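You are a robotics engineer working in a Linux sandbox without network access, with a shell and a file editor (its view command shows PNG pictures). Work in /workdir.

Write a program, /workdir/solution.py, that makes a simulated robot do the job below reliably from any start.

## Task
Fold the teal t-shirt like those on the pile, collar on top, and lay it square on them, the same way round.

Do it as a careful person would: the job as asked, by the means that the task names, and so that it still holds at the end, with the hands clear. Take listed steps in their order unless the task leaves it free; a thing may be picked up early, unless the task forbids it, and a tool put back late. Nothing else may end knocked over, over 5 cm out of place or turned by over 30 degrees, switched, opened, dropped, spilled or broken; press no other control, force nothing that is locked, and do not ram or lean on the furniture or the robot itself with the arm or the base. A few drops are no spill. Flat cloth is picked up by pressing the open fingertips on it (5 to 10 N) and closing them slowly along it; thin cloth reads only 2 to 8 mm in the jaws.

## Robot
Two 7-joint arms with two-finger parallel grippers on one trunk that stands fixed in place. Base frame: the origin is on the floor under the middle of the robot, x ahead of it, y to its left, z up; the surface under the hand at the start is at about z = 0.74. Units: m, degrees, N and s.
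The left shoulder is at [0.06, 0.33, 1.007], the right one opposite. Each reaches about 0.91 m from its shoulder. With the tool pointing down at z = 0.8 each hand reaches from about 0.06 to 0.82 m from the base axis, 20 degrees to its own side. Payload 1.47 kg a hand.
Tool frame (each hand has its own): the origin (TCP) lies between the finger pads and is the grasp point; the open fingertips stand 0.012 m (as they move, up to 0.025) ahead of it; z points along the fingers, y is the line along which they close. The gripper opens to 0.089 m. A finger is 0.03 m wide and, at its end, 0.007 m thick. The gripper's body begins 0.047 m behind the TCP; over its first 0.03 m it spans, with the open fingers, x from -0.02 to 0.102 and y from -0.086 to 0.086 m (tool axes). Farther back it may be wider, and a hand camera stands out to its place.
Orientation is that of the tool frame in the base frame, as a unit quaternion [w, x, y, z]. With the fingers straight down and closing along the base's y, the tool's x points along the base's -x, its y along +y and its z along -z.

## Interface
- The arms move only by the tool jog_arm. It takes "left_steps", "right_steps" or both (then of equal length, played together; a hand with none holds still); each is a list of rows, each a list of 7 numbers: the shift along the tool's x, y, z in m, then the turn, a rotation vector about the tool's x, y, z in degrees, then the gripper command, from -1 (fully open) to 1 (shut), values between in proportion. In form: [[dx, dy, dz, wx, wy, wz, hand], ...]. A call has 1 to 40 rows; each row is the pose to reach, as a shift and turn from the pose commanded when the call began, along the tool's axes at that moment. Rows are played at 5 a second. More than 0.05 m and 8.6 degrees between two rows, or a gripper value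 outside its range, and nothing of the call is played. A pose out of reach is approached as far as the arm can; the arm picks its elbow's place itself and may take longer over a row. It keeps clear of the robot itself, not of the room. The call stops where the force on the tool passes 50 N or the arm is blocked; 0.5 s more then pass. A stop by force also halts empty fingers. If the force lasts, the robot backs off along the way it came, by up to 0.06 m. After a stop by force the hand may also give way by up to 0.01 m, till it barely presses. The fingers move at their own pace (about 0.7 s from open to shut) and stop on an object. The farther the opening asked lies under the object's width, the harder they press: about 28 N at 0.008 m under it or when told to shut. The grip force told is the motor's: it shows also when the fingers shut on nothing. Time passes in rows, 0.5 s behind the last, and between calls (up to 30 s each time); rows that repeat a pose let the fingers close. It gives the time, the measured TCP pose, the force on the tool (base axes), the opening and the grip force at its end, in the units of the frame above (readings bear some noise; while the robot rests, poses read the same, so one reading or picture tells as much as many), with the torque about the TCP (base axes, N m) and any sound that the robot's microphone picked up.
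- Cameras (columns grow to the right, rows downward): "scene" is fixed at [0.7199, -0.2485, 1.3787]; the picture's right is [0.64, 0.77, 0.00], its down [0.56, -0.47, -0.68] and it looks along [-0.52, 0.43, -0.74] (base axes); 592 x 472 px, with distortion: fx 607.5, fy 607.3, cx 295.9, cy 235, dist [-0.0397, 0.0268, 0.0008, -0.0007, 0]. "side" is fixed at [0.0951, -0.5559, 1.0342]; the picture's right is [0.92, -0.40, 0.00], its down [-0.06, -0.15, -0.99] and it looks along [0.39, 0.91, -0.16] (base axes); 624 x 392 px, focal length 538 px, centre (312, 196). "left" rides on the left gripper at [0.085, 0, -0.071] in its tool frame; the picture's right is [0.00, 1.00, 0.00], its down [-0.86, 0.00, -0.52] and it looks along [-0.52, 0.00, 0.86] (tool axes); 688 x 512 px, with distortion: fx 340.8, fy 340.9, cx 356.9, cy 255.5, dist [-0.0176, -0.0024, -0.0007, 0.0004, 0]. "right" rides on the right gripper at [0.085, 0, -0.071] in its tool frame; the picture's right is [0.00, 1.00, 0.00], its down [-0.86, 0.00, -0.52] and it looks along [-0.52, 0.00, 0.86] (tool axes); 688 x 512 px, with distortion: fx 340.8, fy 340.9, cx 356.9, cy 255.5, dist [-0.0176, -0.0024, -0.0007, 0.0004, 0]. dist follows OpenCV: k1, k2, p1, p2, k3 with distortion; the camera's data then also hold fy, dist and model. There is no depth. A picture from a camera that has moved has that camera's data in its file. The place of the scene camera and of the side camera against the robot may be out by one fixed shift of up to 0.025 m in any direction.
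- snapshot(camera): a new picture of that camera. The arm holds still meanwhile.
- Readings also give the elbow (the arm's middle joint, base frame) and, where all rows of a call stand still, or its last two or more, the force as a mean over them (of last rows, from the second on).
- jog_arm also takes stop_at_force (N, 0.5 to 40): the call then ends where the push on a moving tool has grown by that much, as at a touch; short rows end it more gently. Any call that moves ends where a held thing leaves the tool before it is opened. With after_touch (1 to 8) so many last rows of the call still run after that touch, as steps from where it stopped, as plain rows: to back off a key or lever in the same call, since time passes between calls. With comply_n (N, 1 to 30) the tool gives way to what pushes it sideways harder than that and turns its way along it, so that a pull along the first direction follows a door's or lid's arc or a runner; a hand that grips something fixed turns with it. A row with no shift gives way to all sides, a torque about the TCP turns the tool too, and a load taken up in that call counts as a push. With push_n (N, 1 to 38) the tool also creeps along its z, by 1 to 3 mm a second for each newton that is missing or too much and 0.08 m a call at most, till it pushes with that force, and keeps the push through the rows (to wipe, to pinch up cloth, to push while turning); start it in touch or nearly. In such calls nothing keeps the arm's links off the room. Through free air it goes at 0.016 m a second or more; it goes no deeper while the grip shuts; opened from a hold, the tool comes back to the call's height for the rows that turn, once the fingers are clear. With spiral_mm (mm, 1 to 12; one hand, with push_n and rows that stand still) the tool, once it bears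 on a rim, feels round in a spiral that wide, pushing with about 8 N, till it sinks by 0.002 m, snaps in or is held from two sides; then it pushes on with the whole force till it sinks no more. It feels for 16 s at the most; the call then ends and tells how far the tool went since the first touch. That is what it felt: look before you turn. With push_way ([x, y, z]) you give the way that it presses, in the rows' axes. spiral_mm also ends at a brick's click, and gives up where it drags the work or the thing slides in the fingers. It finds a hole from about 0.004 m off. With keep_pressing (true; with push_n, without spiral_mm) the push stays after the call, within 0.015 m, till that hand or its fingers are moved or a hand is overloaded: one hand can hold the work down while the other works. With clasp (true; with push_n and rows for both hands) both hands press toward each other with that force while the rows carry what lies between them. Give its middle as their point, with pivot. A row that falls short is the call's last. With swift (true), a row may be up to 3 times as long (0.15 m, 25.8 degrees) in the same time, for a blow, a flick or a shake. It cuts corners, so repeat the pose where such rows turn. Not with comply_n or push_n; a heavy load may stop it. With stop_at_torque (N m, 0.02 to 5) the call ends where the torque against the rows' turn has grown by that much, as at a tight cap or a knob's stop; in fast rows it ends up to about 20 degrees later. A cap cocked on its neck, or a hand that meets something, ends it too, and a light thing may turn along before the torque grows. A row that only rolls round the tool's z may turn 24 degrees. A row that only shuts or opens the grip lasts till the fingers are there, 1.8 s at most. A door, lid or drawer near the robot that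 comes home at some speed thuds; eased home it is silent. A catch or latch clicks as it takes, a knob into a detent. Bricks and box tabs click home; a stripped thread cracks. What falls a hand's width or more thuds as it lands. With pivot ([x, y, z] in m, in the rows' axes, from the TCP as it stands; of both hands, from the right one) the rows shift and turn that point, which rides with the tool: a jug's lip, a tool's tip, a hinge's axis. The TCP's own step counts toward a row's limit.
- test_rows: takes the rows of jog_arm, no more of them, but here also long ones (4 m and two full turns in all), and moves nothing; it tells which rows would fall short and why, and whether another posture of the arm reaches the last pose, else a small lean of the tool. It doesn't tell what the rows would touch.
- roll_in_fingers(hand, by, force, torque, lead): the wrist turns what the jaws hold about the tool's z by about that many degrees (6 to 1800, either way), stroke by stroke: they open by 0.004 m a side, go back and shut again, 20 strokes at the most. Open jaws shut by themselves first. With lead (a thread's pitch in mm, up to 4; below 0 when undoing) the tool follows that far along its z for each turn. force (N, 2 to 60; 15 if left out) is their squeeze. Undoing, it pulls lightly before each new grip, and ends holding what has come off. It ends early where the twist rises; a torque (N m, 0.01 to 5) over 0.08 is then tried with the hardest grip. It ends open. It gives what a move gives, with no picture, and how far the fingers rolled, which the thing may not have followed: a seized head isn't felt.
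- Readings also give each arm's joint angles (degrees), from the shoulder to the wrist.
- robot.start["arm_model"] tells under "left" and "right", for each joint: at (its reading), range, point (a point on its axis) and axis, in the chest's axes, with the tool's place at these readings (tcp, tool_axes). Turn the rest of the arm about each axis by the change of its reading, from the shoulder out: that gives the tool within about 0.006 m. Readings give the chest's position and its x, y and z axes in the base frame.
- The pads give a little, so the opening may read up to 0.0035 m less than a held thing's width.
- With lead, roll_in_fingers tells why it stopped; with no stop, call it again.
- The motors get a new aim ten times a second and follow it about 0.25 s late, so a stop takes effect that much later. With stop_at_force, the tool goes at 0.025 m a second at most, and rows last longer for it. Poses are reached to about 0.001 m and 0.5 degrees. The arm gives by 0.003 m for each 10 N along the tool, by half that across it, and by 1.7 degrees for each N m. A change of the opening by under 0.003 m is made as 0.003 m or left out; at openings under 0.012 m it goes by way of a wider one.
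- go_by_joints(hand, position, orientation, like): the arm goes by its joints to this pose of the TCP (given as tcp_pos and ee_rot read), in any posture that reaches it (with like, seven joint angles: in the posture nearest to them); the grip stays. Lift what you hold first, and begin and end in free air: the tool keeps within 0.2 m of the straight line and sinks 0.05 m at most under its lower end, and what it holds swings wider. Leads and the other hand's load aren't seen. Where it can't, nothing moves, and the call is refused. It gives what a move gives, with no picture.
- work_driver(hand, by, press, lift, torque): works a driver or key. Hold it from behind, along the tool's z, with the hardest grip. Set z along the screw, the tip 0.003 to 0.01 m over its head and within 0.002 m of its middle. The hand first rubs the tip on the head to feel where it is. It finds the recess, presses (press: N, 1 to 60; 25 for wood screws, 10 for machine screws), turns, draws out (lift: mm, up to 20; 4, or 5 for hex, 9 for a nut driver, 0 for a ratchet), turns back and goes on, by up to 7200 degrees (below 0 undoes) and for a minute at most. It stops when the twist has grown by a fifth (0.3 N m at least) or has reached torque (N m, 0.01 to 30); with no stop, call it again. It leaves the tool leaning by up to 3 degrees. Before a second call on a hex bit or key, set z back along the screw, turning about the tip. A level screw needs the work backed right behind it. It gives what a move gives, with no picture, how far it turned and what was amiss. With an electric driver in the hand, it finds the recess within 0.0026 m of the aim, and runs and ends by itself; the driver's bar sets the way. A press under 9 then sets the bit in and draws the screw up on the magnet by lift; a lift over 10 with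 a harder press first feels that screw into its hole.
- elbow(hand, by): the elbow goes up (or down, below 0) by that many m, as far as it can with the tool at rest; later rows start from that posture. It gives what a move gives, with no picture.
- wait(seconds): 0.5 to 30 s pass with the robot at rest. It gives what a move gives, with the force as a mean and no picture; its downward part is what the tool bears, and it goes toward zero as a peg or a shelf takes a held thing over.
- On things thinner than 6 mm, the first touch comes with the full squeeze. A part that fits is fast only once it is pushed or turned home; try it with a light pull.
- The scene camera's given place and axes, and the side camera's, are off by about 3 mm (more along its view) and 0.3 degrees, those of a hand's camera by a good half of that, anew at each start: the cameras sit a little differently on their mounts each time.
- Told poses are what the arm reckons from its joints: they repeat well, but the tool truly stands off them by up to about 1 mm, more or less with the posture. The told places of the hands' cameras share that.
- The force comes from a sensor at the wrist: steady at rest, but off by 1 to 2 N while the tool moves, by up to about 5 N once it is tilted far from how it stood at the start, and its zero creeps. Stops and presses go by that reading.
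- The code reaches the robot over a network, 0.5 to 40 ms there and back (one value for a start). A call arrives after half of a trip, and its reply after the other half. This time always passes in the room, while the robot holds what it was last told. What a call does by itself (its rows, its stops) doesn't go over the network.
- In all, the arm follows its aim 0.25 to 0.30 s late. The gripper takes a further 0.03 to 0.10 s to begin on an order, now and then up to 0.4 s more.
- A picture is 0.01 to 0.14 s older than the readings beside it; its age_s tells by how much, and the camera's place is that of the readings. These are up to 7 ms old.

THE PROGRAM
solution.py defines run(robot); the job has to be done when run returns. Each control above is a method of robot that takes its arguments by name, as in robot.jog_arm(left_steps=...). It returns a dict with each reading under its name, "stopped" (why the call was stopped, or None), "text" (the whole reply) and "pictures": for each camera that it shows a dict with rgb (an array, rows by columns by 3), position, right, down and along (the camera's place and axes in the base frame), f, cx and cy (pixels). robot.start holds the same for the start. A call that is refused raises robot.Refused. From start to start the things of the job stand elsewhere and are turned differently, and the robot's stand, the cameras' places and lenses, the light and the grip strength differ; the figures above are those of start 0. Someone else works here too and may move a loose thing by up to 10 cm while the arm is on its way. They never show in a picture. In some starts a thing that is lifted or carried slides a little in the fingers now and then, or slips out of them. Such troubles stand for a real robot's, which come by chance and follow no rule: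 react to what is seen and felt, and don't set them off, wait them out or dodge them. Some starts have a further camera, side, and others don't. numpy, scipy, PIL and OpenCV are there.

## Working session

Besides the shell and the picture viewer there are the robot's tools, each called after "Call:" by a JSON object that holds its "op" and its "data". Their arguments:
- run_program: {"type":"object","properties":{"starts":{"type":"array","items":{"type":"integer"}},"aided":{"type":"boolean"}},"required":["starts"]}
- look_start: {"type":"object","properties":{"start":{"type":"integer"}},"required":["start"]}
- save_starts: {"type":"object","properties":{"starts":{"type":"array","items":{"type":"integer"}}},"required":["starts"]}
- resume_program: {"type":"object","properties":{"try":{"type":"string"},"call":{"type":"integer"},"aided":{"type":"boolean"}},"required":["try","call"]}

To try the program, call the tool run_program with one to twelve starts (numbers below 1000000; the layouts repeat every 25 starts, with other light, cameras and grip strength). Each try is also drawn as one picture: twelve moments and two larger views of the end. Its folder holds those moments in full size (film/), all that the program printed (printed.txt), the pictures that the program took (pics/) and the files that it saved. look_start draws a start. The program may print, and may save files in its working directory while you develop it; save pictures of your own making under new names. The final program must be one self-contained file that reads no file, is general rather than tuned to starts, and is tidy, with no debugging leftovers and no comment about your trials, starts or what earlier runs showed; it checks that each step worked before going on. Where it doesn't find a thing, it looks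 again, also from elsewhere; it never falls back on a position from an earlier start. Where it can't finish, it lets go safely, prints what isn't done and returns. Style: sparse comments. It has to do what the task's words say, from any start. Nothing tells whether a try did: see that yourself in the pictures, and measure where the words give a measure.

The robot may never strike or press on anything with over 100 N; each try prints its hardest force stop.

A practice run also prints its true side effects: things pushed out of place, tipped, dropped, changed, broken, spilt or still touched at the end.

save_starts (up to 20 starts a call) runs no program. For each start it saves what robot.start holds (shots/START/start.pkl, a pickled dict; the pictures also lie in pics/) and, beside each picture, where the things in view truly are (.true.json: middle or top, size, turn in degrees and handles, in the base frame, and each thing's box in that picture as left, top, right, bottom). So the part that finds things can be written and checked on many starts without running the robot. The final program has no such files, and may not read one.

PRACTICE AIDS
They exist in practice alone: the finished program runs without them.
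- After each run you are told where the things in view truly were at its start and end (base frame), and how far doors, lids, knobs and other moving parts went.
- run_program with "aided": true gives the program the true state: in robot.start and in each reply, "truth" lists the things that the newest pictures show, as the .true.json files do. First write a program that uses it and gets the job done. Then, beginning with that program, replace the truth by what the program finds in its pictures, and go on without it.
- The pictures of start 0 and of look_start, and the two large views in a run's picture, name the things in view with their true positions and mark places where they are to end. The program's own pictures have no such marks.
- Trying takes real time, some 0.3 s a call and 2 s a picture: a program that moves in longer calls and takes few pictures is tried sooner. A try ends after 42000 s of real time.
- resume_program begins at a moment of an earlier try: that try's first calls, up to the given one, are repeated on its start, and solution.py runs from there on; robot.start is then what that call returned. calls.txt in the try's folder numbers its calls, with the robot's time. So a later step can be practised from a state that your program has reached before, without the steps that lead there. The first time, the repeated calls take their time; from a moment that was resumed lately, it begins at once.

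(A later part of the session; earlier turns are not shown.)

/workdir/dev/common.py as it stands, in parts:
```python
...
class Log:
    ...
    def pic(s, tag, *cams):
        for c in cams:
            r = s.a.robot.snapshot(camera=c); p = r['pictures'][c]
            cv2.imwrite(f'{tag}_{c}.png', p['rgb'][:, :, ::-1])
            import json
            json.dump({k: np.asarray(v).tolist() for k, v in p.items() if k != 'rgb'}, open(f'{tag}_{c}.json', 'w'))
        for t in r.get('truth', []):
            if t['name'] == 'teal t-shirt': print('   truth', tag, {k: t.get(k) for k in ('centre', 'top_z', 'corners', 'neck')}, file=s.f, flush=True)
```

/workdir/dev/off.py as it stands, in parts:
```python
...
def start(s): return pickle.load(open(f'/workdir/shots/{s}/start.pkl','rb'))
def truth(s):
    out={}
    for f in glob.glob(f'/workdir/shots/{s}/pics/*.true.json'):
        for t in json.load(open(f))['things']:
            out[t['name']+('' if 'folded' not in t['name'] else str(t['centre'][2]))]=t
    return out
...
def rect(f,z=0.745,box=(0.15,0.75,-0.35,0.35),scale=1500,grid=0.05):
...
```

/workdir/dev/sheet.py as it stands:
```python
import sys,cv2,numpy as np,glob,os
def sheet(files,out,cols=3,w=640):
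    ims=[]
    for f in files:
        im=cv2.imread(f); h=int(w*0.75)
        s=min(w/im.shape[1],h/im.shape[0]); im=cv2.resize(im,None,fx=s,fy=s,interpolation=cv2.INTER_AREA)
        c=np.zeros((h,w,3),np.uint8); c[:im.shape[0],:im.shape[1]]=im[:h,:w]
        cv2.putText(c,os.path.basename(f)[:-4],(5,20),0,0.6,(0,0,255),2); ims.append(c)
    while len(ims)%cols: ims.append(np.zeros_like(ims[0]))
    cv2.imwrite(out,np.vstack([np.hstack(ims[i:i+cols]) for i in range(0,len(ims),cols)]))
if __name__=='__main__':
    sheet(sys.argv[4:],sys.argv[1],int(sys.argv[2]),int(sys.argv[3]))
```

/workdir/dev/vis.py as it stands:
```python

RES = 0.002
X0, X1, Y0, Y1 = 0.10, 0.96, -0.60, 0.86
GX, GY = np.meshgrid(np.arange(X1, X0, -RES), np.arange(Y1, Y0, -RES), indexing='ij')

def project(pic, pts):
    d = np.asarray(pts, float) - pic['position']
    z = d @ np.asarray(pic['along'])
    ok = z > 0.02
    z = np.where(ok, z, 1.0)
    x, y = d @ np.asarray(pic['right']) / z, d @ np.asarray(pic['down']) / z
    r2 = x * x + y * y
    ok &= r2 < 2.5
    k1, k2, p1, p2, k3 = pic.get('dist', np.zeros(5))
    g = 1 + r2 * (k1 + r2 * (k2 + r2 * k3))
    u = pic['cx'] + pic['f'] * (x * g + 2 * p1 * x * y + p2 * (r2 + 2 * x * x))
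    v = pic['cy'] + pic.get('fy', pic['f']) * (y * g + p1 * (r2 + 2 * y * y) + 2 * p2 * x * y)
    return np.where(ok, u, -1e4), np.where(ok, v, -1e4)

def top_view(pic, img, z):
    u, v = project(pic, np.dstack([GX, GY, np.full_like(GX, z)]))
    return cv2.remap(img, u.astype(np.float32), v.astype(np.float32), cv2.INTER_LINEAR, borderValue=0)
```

View /workdir/my/s.png

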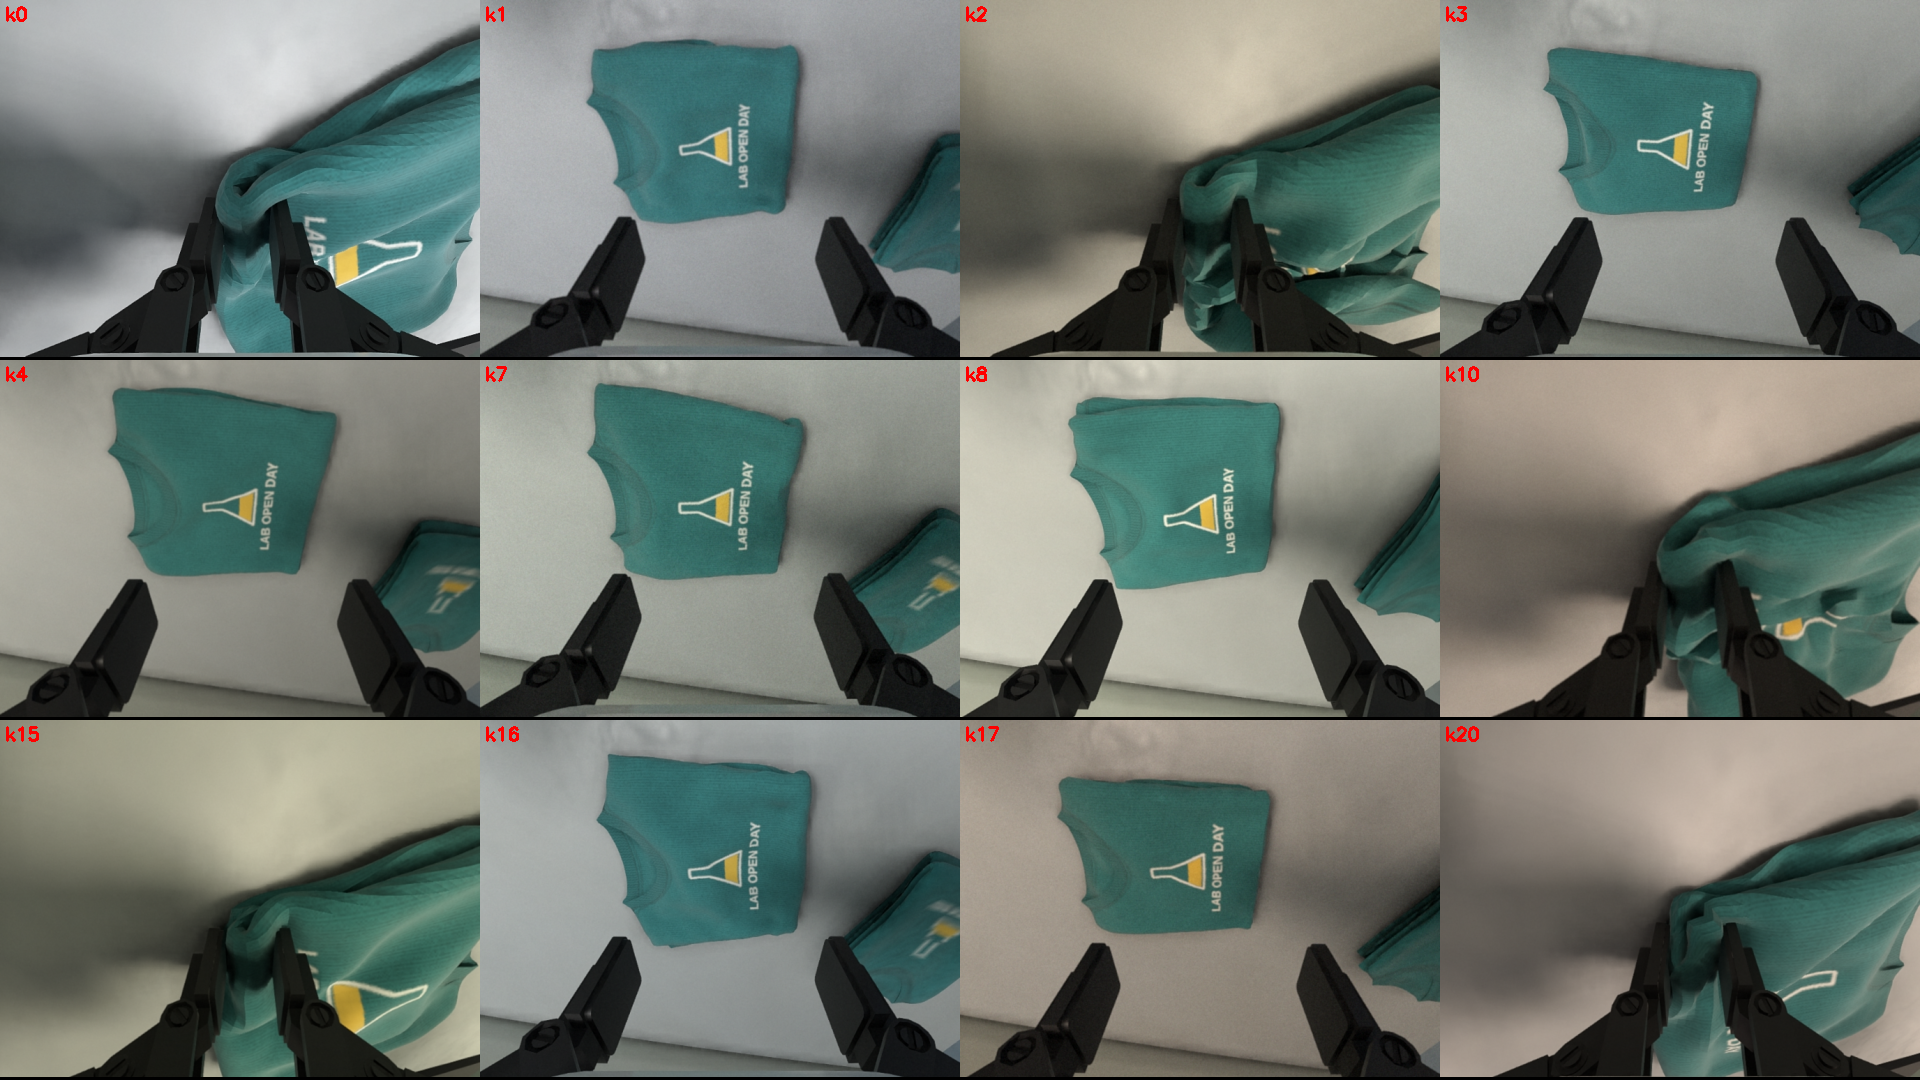

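View /workdir/my/s2.png

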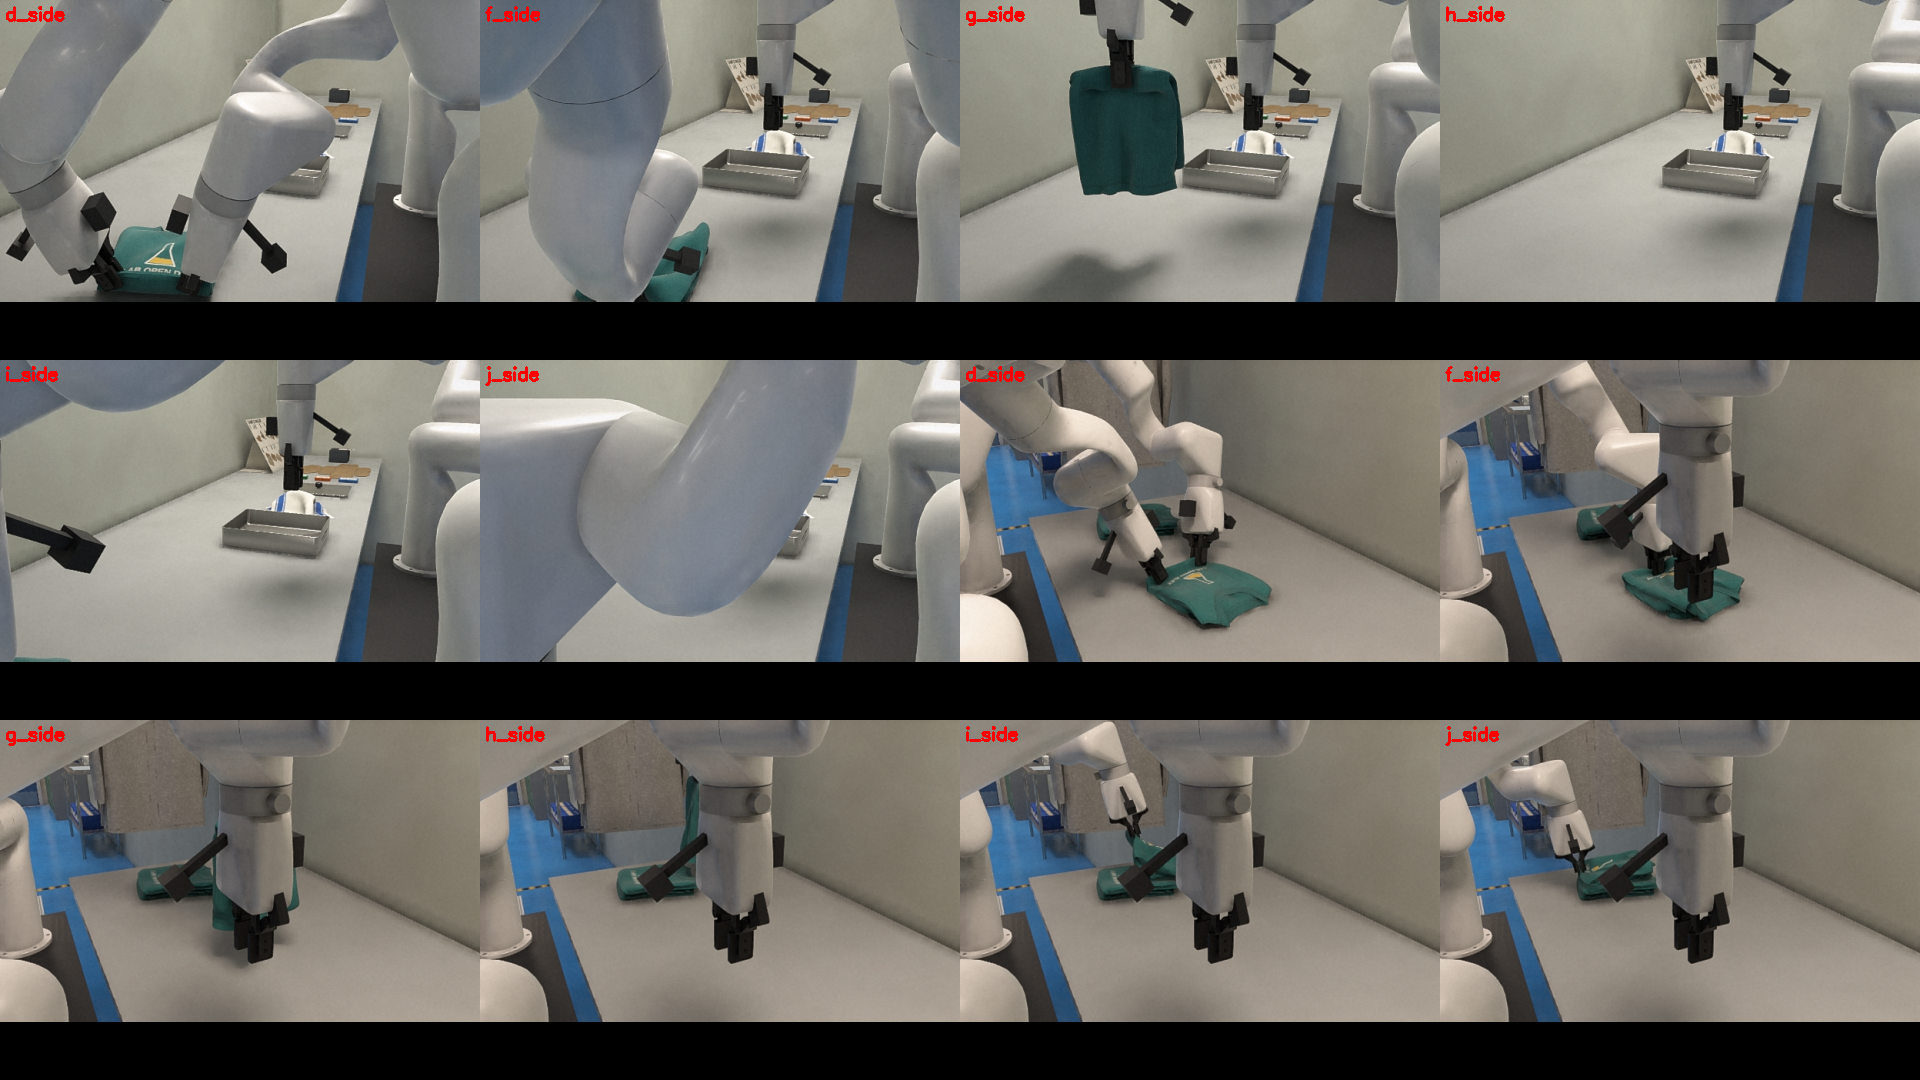

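```bash
cd /workdir; python3 dev/sheet.py my/s2.png 4 480 $(for s in 1 4 7 8; do for k in f g h i; do echo runs/007_start$s/${k}_side.png; done; done); for s in 1 4 7 8 17; do echo $s; grep -E "regrip|truth (e|f|g|h|i|j)" runs/007_start$s/log.txt | cut -c1-200; done
```

```text
1
   truth e {'centre': [0.467, 0.102, 0.753], 'top_z': 0.777, 'corners': [[0.396, -0.024, 0.753], [0.603, 0.034, 0.753], [0.527, 0.219, 0.765], [0.345, 0.157, 0.763]], 'neck': [0.502, -0.008, 0.742]}
   truth e2 {'centre': [0.468, 0.099, 0.754], 'top_z': 0.777, 'corners': [[0.395, -0.024, 0.75], [0.603, 0.033, 0.753], [0.516, 0.215, 0.76], [0.354, 0.161, 0.768]], 'neck': [0.502, -0.008, 0.742]}
regrip t=81.6 [998] | l [0.4518 0.1801 0.7658] F[ 0.1 -1.2  6. ] o0.0061 g15 [ 115  -41 -115  151  -13    4 -160] | r [ 0.3315 -0.2     0.9495] F[-0.2  0.  -0.1] o0.0248 g0 [   0  -36   22  149   14  
   truth f {'centre': [0.464, 0.114, 0.754], 'top_z': 0.781, 'corners': [[0.401, -0.01, 0.769], [0.594, 0.056, 0.769], [0.503, 0.226, 0.751], [0.355, 0.176, 0.762]], 'neck': [0.5, 0.009, 0.742]}
   truth g {'centre': [0.481, 0.063, 0.942], 'top_z': 1.058, 'corners': [[0.437, -0.026, 0.867], [0.591, 0.035, 0.885], [0.527, 0.118, 0.845], [0.416, 0.108, 0.991]], 'neck': [0.495, 0.016, 0.862]}
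   truth h {'centre': [0.606, 0.487, 0.941], 'top_z': 1.062, 'corners': [[0.629, 0.387, 0.844], [0.694, 0.448, 0.872], [0.635, 0.595, 0.888], [0.551, 0.523, 1.013]], 'neck': [0.652, 0.494, 0.866]}
   truth i {'centre': [0.535, 0.471, 0.821], 'top_z': 0.917, 'corners': [[0.579, 0.377, 0.778], [0.644, 0.447, 0.792], [0.562, 0.593, 0.785], [0.431, 0.483, 0.871]], 'neck': [0.62, 0.492, 0.792]}
   truth j {'centre': [0.49, 0.463, 0.798], 'top_z': 0.825, 'corners': [[0.477, 0.373, 0.785], [0.616, 0.381, 0.784], [0.519, 0.594, 0.804], [0.38, 0.489, 0.803]], 'neck': [0.571, 0.484, 0.815]}
4
   truth e {'centre': [0.463, 0.098, 0.751], 'top_z': 0.772, 'corners': [[0.38, -0.019, 0.756], [0.587, 0.018, 0.757], [0.538, 0.207, 0.766], [0.35, 0.18, 0.761]], 'neck': [0.493, -0.011, 0.742]}
regrip t=81.4 [1034] | l [0.4575 0.1665 0.7698] F[ 0.7 -0.1  6.2] o0.0075 g15 [  44   15  -21  137   11   29 -151] | r [ 0.3303 -0.1999  0.9513] F[ 0.2 -0.2 -0.1] o0.0245 g0 [  78  -47  -44  148  -32 
   truth f {'centre': [0.462, 0.108, 0.751], 'top_z': 0.775, 'corners': [[0.385, -0.006, 0.769], [0.585, 0.037, 0.762], [0.521, 0.217, 0.76], [0.363, 0.195, 0.762]], 'neck': [0.49, 0.001, 0.742]}
   truth g {'centre': [0.484, 0.044, 0.958], 'top_z': 1.051, 'corners': [[0.453, -0.034, 0.868], [0.585, 0.03, 0.874], [0.545, 0.107, 1.03], [0.392, 0.069, 1.013]], 'neck': [0.488, 0.026, 0.856]}
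   truth h {'centre': [0.669, 0.426, 0.963], 'top_z': 1.058, 'corners': [[0.622, 0.344, 1.013], [0.724, 0.379, 0.893], [0.704, 0.514, 0.878], [0.616, 0.493, 1.029]], 'neck': [0.687, 0.418, 0.865]}
   truth i {'centre': [0.579, 0.415, 0.834], 'top_z': 0.91, 'corners': [[0.494, 0.348, 0.847], [0.673, 0.345, 0.78], [0.65, 0.511, 0.773], [0.498, 0.49, 0.883]], 'neck': [0.649, 0.416, 0.784]}
   truth j {'centre': [0.512, 0.406, 0.798], 'top_z': 0.829, 'corners': [[0.441, 0.324, 0.787], [0.6, 0.307, 0.795], [0.601, 0.503, 0.788], [0.415, 0.49, 0.798]], 'neck': [0.613, 0.406, 0.827]}
7
   truth e {'centre': [0.468, 0.098, 0.754], 'top_z': 0.778, 'corners': [[0.376, -0.02, 0.75], [0.589, 0.02, 0.758], [0.538, 0.211, 0.755], [0.361, 0.175, 0.759]], 'neck': [0.496, -0.008, 0.742]}
regrip t=84.7 [1021] | l [0.4616 0.1521 0.7711] F[ 1.  -1.4  7.3] o0.0088 g26 [  40   15  -16  136   10   29 -148] | r [ 0.3293 -0.2001  0.9509] F[0.4 0.3 0.4] o0.0248 g0 [  74  -45  -40  148  -29   7
   truth f {'centre': [0.465, 0.115, 0.754], 'top_z': 0.787, 'corners': [[0.377, 0.008, 0.768], [0.568, 0.04, 0.771], [0.513, 0.217, 0.752], [0.385, 0.194, 0.751]], 'neck': [0.485, 0.013, 0.749]}
   truth g {'centre': [0.489, 0.026, 0.982], 'top_z': 1.065, 'corners': [[0.423, -0.058, 0.909], [0.584, -0.017, 0.907], [0.539, 0.101, 1.021], [0.407, 0.065, 1.022]], 'neck': [0.49, 0.019, 0.882]}
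   truth h {'centre': [0.659, 0.387, 0.989], 'top_z': 1.072, 'corners': [[0.71, 0.296, 0.918], [0.743, 0.451, 0.916], [0.616, 0.462, 1.027], [0.585, 0.334, 1.02]], 'neck': [0.666, 0.387, 0.891]}
   truth i {'centre': [0.544, 0.415, 0.849], 'top_z': 0.925, 'corners': [[0.595, 0.304, 0.793], [0.634, 0.493, 0.789], [0.488, 0.486, 0.875], [0.471, 0.354, 0.88]], 'neck': [0.597, 0.401, 0.783]}
   truth j {'centre': [0.487, 0.428, 0.798], 'top_z': 0.834, 'corners': [[0.536, 0.298, 0.804], [0.598, 0.502, 0.803], [0.419, 0.515, 0.786], [0.391, 0.372, 0.799]], 'neck': [0.582, 0.401, 0.783]}
8
   truth e {'centre': [0.469, 0.101, 0.753], 'top_z': 0.776, 'corners': [[0.39, -0.021, 0.749], [0.6, 0.035, 0.77], [0.531, 0.218, 0.758], [0.344, 0.161, 0.753]], 'neck': [0.512, 0.0, 0.742]}
regrip t=74.0 [933] | l [0.4608 0.152  0.7706] F[-0.6  0.1  6.6] o0.0048 g22 [  44   16  -19  135   10   30 -148] | r [ 0.3304 -0.1993  0.9502] F[ 0.4  0.1 -0.7] o0.0248 g0 [  57  -38  -28  149  -18  
   truth f {'centre': [0.468, 0.105, 0.753], 'top_z': 0.783, 'corners': [[0.392, -0.018, 0.75], [0.59, 0.044, 0.776], [0.516, 0.218, 0.768], [0.35, 0.165, 0.761]], 'neck': [0.511, 0.009, 0.746]}
   truth g {'centre': [0.489, 0.038, 0.954], 'top_z': 1.044, 'corners': [[0.412, -0.028, 0.886], [0.571, -0.016, 0.886], [0.531, 0.109, 1.009], [0.433, 0.105, 1.0]], 'neck': [0.505, -0.008, 0.879]}
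   truth h {'centre': [0.575, 0.46, 0.955], 'top_z': 1.047, 'corners': [[0.627, 0.373, 0.893], [0.645, 0.518, 0.886], [0.511, 0.514, 1.004], [0.496, 0.425, 0.995]], 'neck': [0.63, 0.468, 0.886]}
   truth i {'centre': [0.49, 0.453, 0.829], 'top_z': 0.903, 'corners': [[0.557, 0.351, 0.789], [0.576, 0.541, 0.803], [0.407, 0.507, 0.841], [0.422, 0.387, 0.827]], 'neck': [0.581, 0.469, 0.811]}
   truth j {'centre': [0.44, 0.451, 0.802], 'top_z': 0.839, 'corners': [[0.401, 0.37, 0.787], [0.567, 0.39, 0.781], [0.544, 0.539, 0.786], [0.382, 0.528, 0.802]], 'neck': [0.517, 0.461, 0.837]}
17
   truth e {'centre': [0.465, 0.087, 0.753], 'top_z': 0.777, 'corners': [[0.407, -0.037, 0.758], [0.581, 0.006, 0.753], [0.521, 0.2, 0.752], [0.365, 0.162, 0.763]], 'neck': [0.495, -0.021, 0.742]}
regrip t=86.2 [1072] | l [0.4471 0.1733 0.7712] F[-1.4  0.5  7.7] o0.0069 g15 [  17   12    5  140   -2   28 -142] | r [ 0.3289 -0.2001  0.9494] F[0.3 0.3 0. ] o0.0251 g0 [  72  -44  -39  149  -28   7
   truth f {'centre': [0.464, 0.093, 0.753], 'top_z': 0.787, 'corners': [[0.416, -0.023, 0.775], [0.573, 0.018, 0.775], [0.518, 0.205, 0.756], [0.367, 0.165, 0.757]], 'neck': [0.494, -0.014, 0.743]}
   truth g {'centre': [0.477, 0.055, 0.933], 'top_z': 1.042, 'corners': [[0.426, -0.019, 0.846], [0.563, 0.029, 0.846], [0.55, 0.096, 0.892], [0.396, 0.075, 0.825]], 'neck': [0.487, 0.048, 0.828]}
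   truth h {'centre': [0.6, 0.467, 0.938], 'top_z': 1.049, 'corners': [[0.552, 0.397, 0.994], [0.659, 0.399, 0.853], [0.657, 0.525, 0.853], [0.561, 0.516, 0.834]], 'neck': [0.625, 0.474, 0.838]}
   truth i {'centre': [0.529, 0.482, 0.824], 'top_z': 0.904, 'corners': [[0.618, 0.403, 0.777], [0.625, 0.562, 0.784], [0.468, 0.564, 0.885], [0.444, 0.415, 0.857]], 'neck': [0.618, 0.479, 0.766]}
   truth j {'centre': [0.46, 0.491, 0.798], 'top_z': 0.834, 'corners': [[0.542, 0.399, 0.806], [0.558, 0.566, 0.819], [0.375, 0.581, 0.799], [0.368, 0.416, 0.792]], 'neck': [0.563, 0.484, 0.812]}
```

View /workdir/my/s2.png

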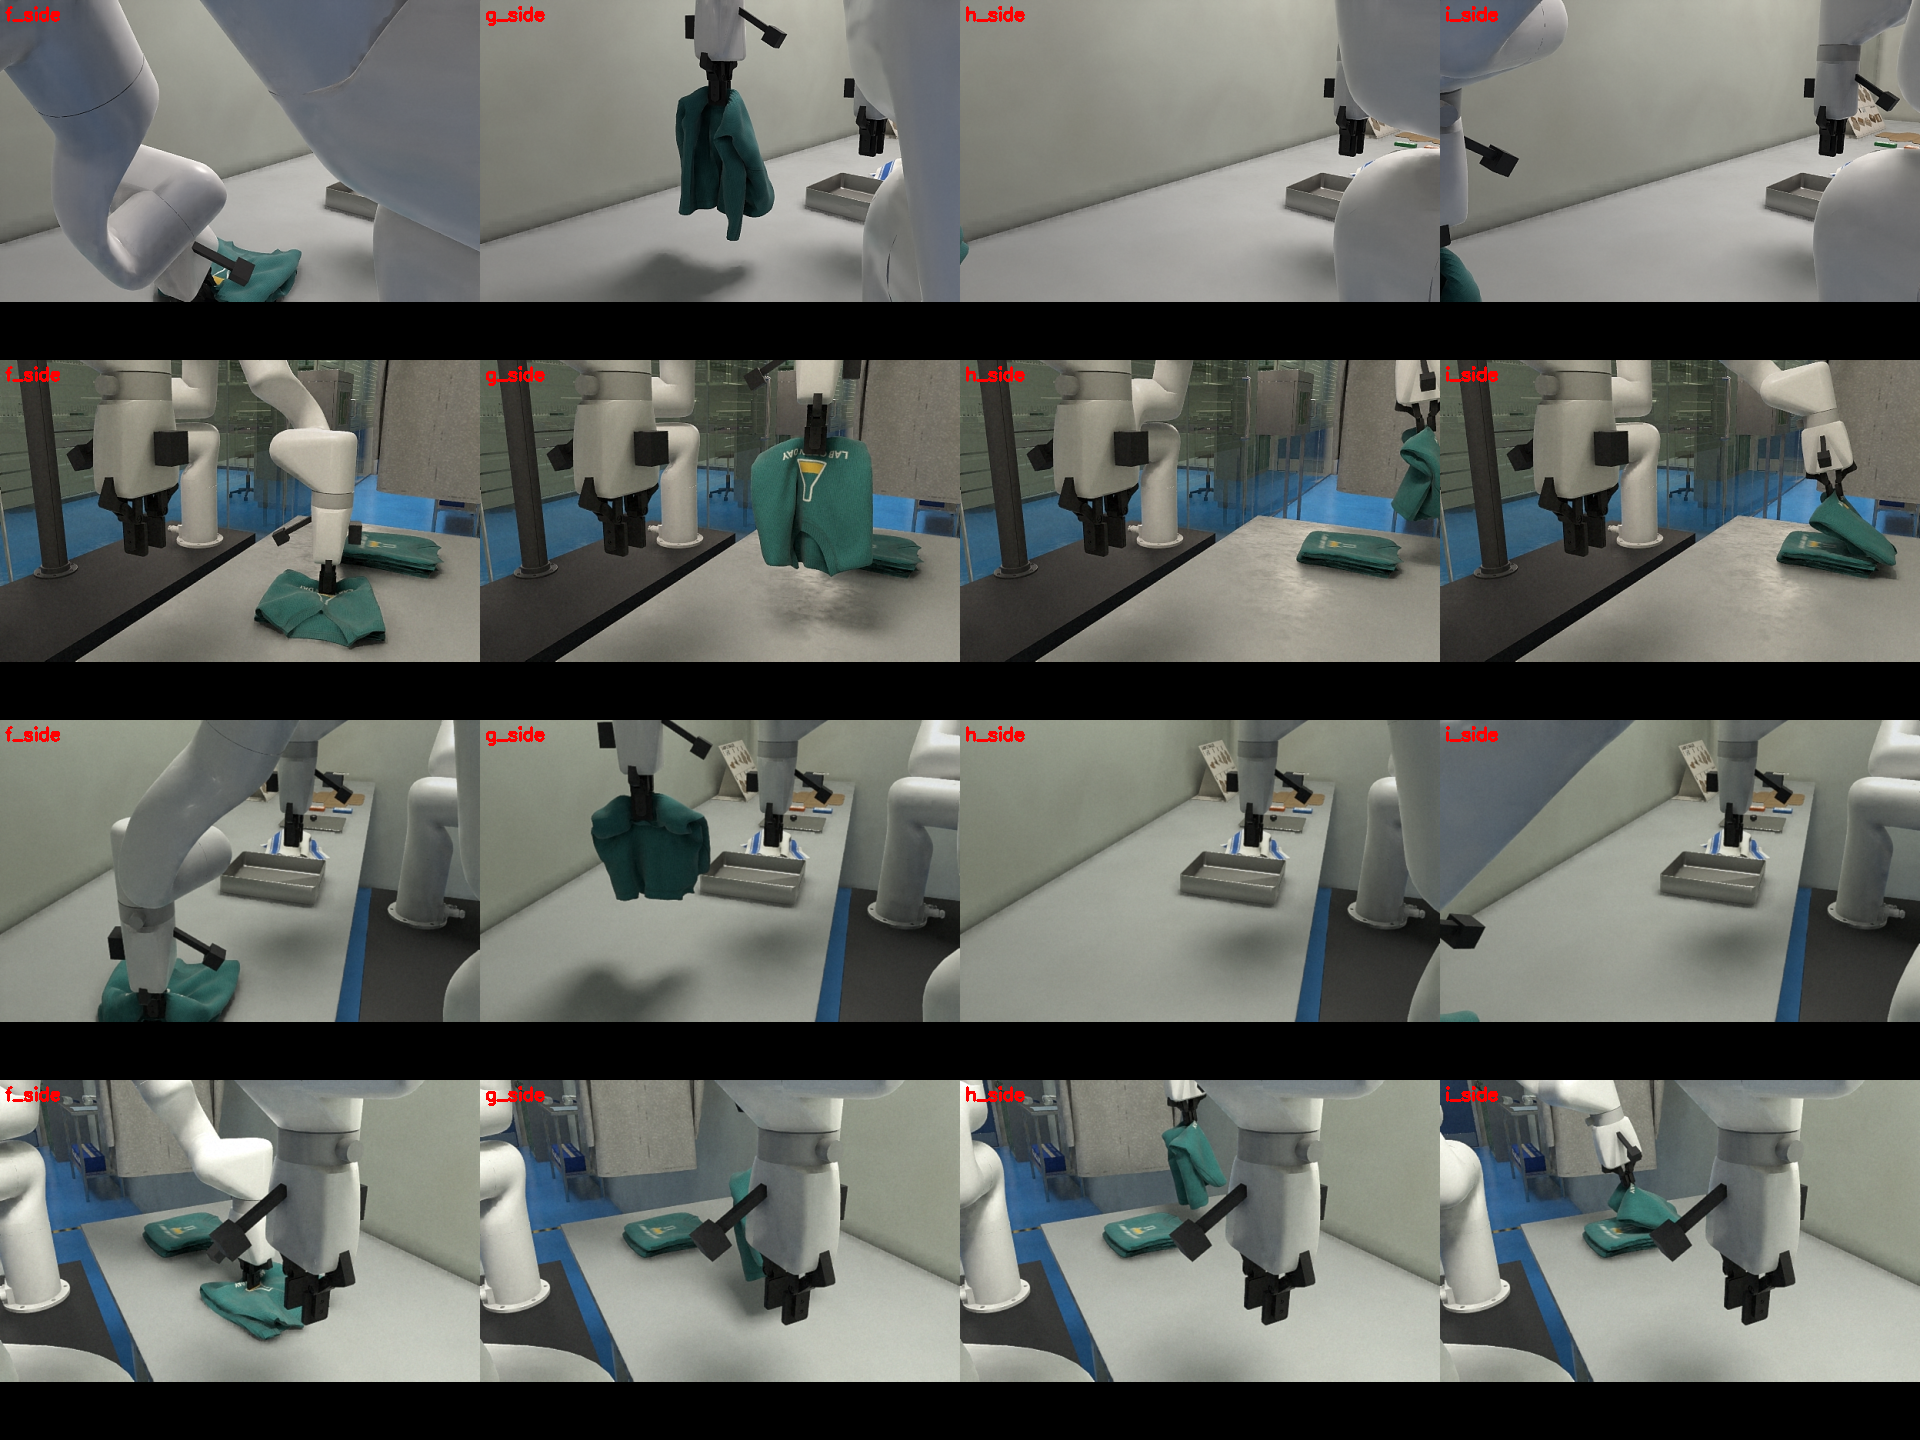

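```bash
cd /workdir; cat > /tmp/a.py <<'E'
exec(open('/workdir/dev/off.py').read())
ims=[rect(f'/workdir/runs/007_start{s}/e_left.png',0.757,(0.32,0.64,-0.07,0.25),1450) for s in (1,4,7,8,3,17,16)]
ims.append(rect('/workdir/runs/007_start3/k_left.png',0.80,(0.26,0.58,0.30,0.62),1450))
h=min(i.shape[0] for i in ims); w=min(i.shape[1] for i in ims); ims=[i[:h,:w] for i in ims]
cv2.imwrite('/workdir/my/s.png',np.vstack([np.hstack(ims[:4]),np.hstack(ims[4:])]))
E
python3 /tmp/a.py
```

```text
(no output)
```

View /workdir/my/s.png

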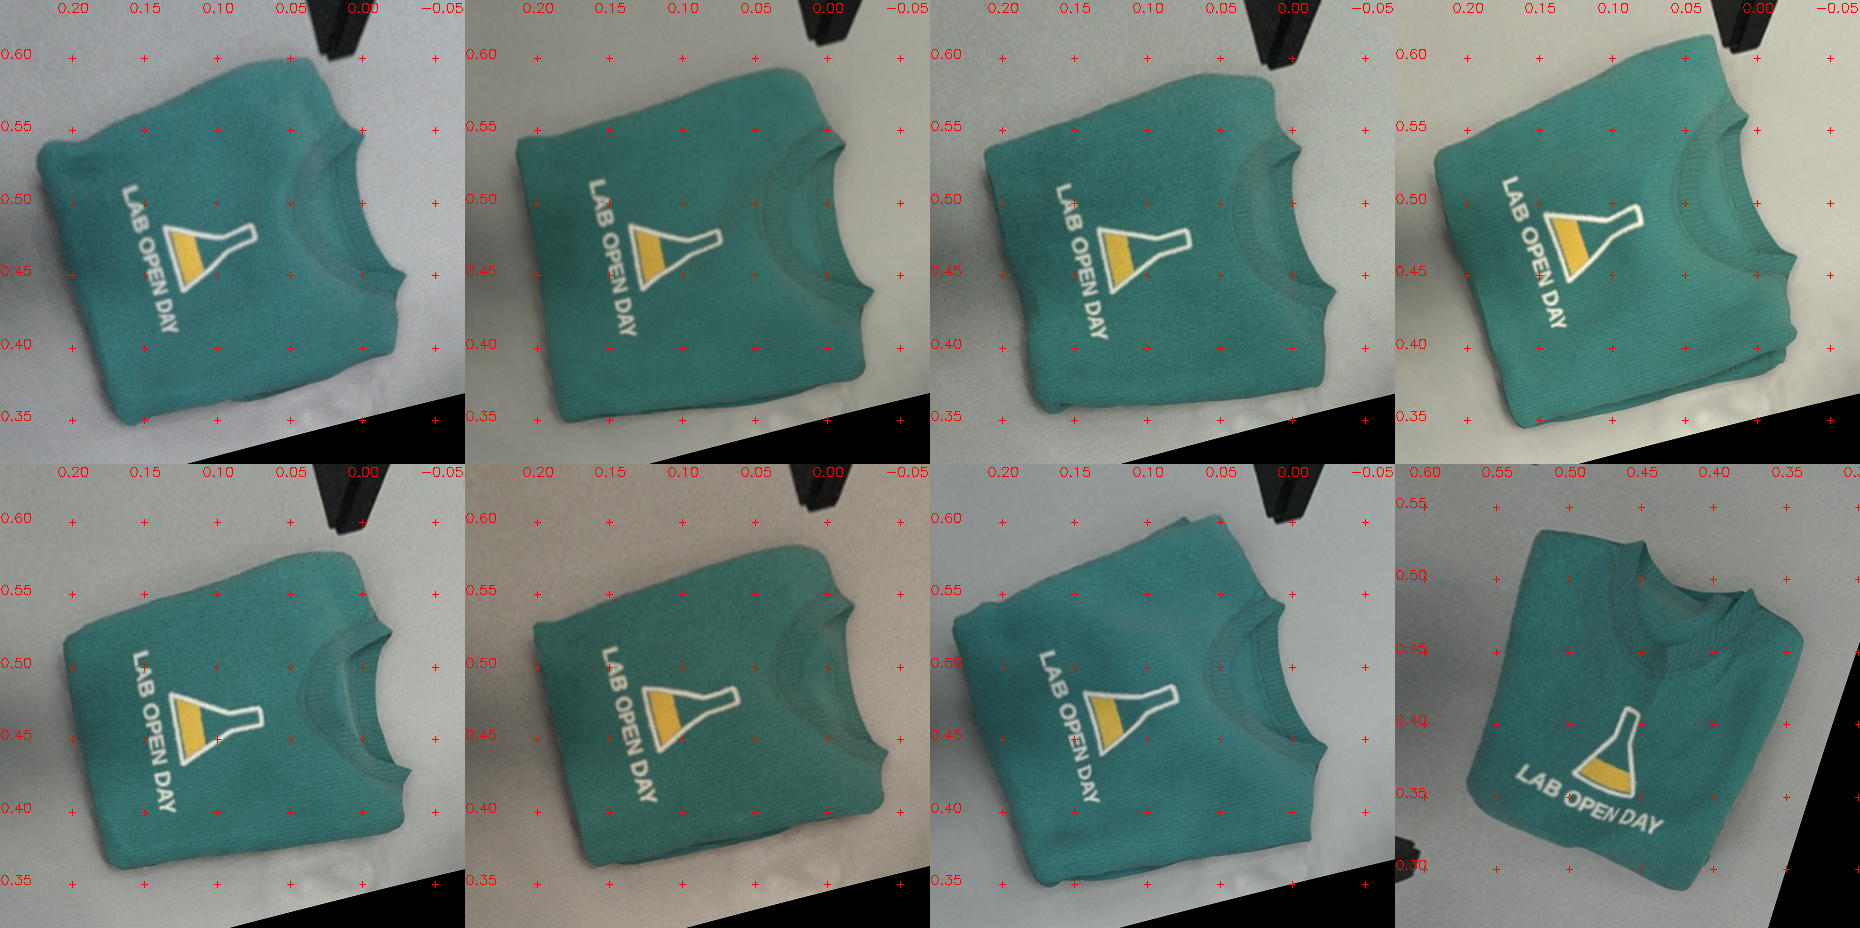

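```bash
cd /workdir; cat > /tmp/a.py <<'E'
exec(open('/workdir/dev/off.py').read())
ids={}
for i in range(25):
    T=truth(i); P=[t for k,t in T.items() if 'folded' in k]
    s=start(i)
    P=max(P,key=lambda t:t['centre'][2]) if P else None
    sd=s['pictures'].get('side')
    ids[tuple(T['teal t-shirt']['centre'][:2])]=i
    if i>11: print(i,T['teal t-shirt']['centre'][:2],P and (P['centre'],P['yaw']+90),[(t['centre'][:2]) for k,t in T.items() if 'tin' in k])
    print('   side',i,None if sd is None else (np.round(sd['position'],2),np.round(sd['along'],2)))
open('/workdir/dev/ids.py','w').write('\nIDS = '+repr(ids)+'\n')
E
python3 /tmp/a.py
```

```text
   side 0 (array([ 0.1 , -0.56,  1.03]), array([ 0.39,  0.91, -0.16]))
   side 1 (array([0.01, 0.57, 1.09]), array([ 0.66, -0.72, -0.21]))
   side 2 (array([-0.02, -0.93,  1.1 ]), array([ 0.38,  0.91, -0.17]))
   side 3 (array([0.14, 0.62, 1.09]), array([ 0.33, -0.91, -0.26]))
   side 4 (array([ 0.66, -0.57,  1.09]), array([-0.45,  0.86, -0.24]))
   side 5 (array([ 0.14, -0.51,  1.17]), array([ 0.39,  0.86, -0.33]))
   side 6 (array([0.67, 0.48, 1.15]), array([-0.46, -0.82, -0.35]))
   side 7 (array([0.17, 0.6 , 1.17]), array([ 0.29, -0.88, -0.37]))
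   side 8 (array([ 0.09, -0.51,  1.17]), array([ 0.43,  0.82, -0.38]))
   side 9 (array([ 0.78, -0.6 ,  1.08]), array([-0.58,  0.77, -0.27]))
   side 10 (array([0.03, 0.59, 1.11]), array([ 0.51, -0.82, -0.25]))
   side 11 (array([ 0.61, -0.47,  1.03]), array([-0.42,  0.89, -0.18]))
12 [0.524, -0.123] None [[0.463, -0.505]]
   side 12 (array([0.11, 0.48, 1.03]), array([ 0.44, -0.89, -0.15]))
13 [0.509, -0.03] ([0.518, 0.41, 0.771], -20.0) [[0.413, -0.405]]
   side 13 (array([0.65, 0.56, 1.16]), array([-0.42, -0.83, -0.36]))
14 [0.515, -0.078] ([0.443, 0.321, 0.771], -15.0) [[0.413, -0.505]]
   side 14 (array([ 0.08, -0.65,  1.01]), array([ 0.41,  0.9 , -0.13]))
15 [0.491, -0.002] ([0.511, 0.43, 0.771], 3.0) [[0.413, -0.405]]
   side 15 (array([ 0.1 , -0.62,  1.04]), array([ 0.39,  0.91, -0.16]))
16 [0.494, 0.012] ([0.508, 0.411, 0.771], -8.0) [[0.413, -0.405]]
   side 16 (array([0.09, 0.66, 1.14]), array([ 0.44, -0.86, -0.27]))
17 [0.501, -0.014] ([0.472, 0.483, 0.771], -9.0) [[0.413, -0.405]]
   side 17 (array([ 0.11, -0.58,  1.17]), array([ 0.44,  0.84, -0.33]))
18 [0.456, 0.045] ([0.471, 0.528, 0.771], -10.0) [[0.413, -0.355]]
   side 18 (array([ 0.17, -0.52,  1.14]), array([ 0.32,  0.89, -0.32]))
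19 [0.482, 0.039] ([0.409, 0.446, 0.771], 20.0) [[0.413, -0.405]]
   side 19 (array([0.76, 0.84, 1.31]), array([-0.4 , -0.82, -0.4 ]))
20 [0.468, -0.003] ([0.556, 0.397, 0.771], 19.0) [[0.413, -0.405]]
   side 20 (array([0.69, 0.58, 1.08]), array([-0.48, -0.85, -0.24]))
21 [0.504, 0.041] ([0.511, 0.407, 0.771], 11.0) [[0.413, -0.405]]
   side 21 (array([ 0.55, -0.6 ,  1.01]), array([-0.3 ,  0.95, -0.13]))
22 [0.517, 0.025] ([0.419, 0.438, 0.771], -9.0) [[0.413, -0.405]]
   side 22 (array([0.11, 0.64, 1.1 ]), array([ 0.42, -0.87, -0.24]))
23 [0.437, -0.004] ([0.541, 0.367, 0.771], 5.0) [[0.413, -0.455]]
   side 23 (array([0.7 , 0.5 , 1.04]), array([-0.52, -0.83, -0.2 ]))
24 [0.505, 0.031] ([0.446, 0.473, 0.771], 25.0) [[0.463, -0.405]]
   side 24 (array([0.41, 0.63, 1.17]), array([-0.02, -0.93, -0.36]))
```

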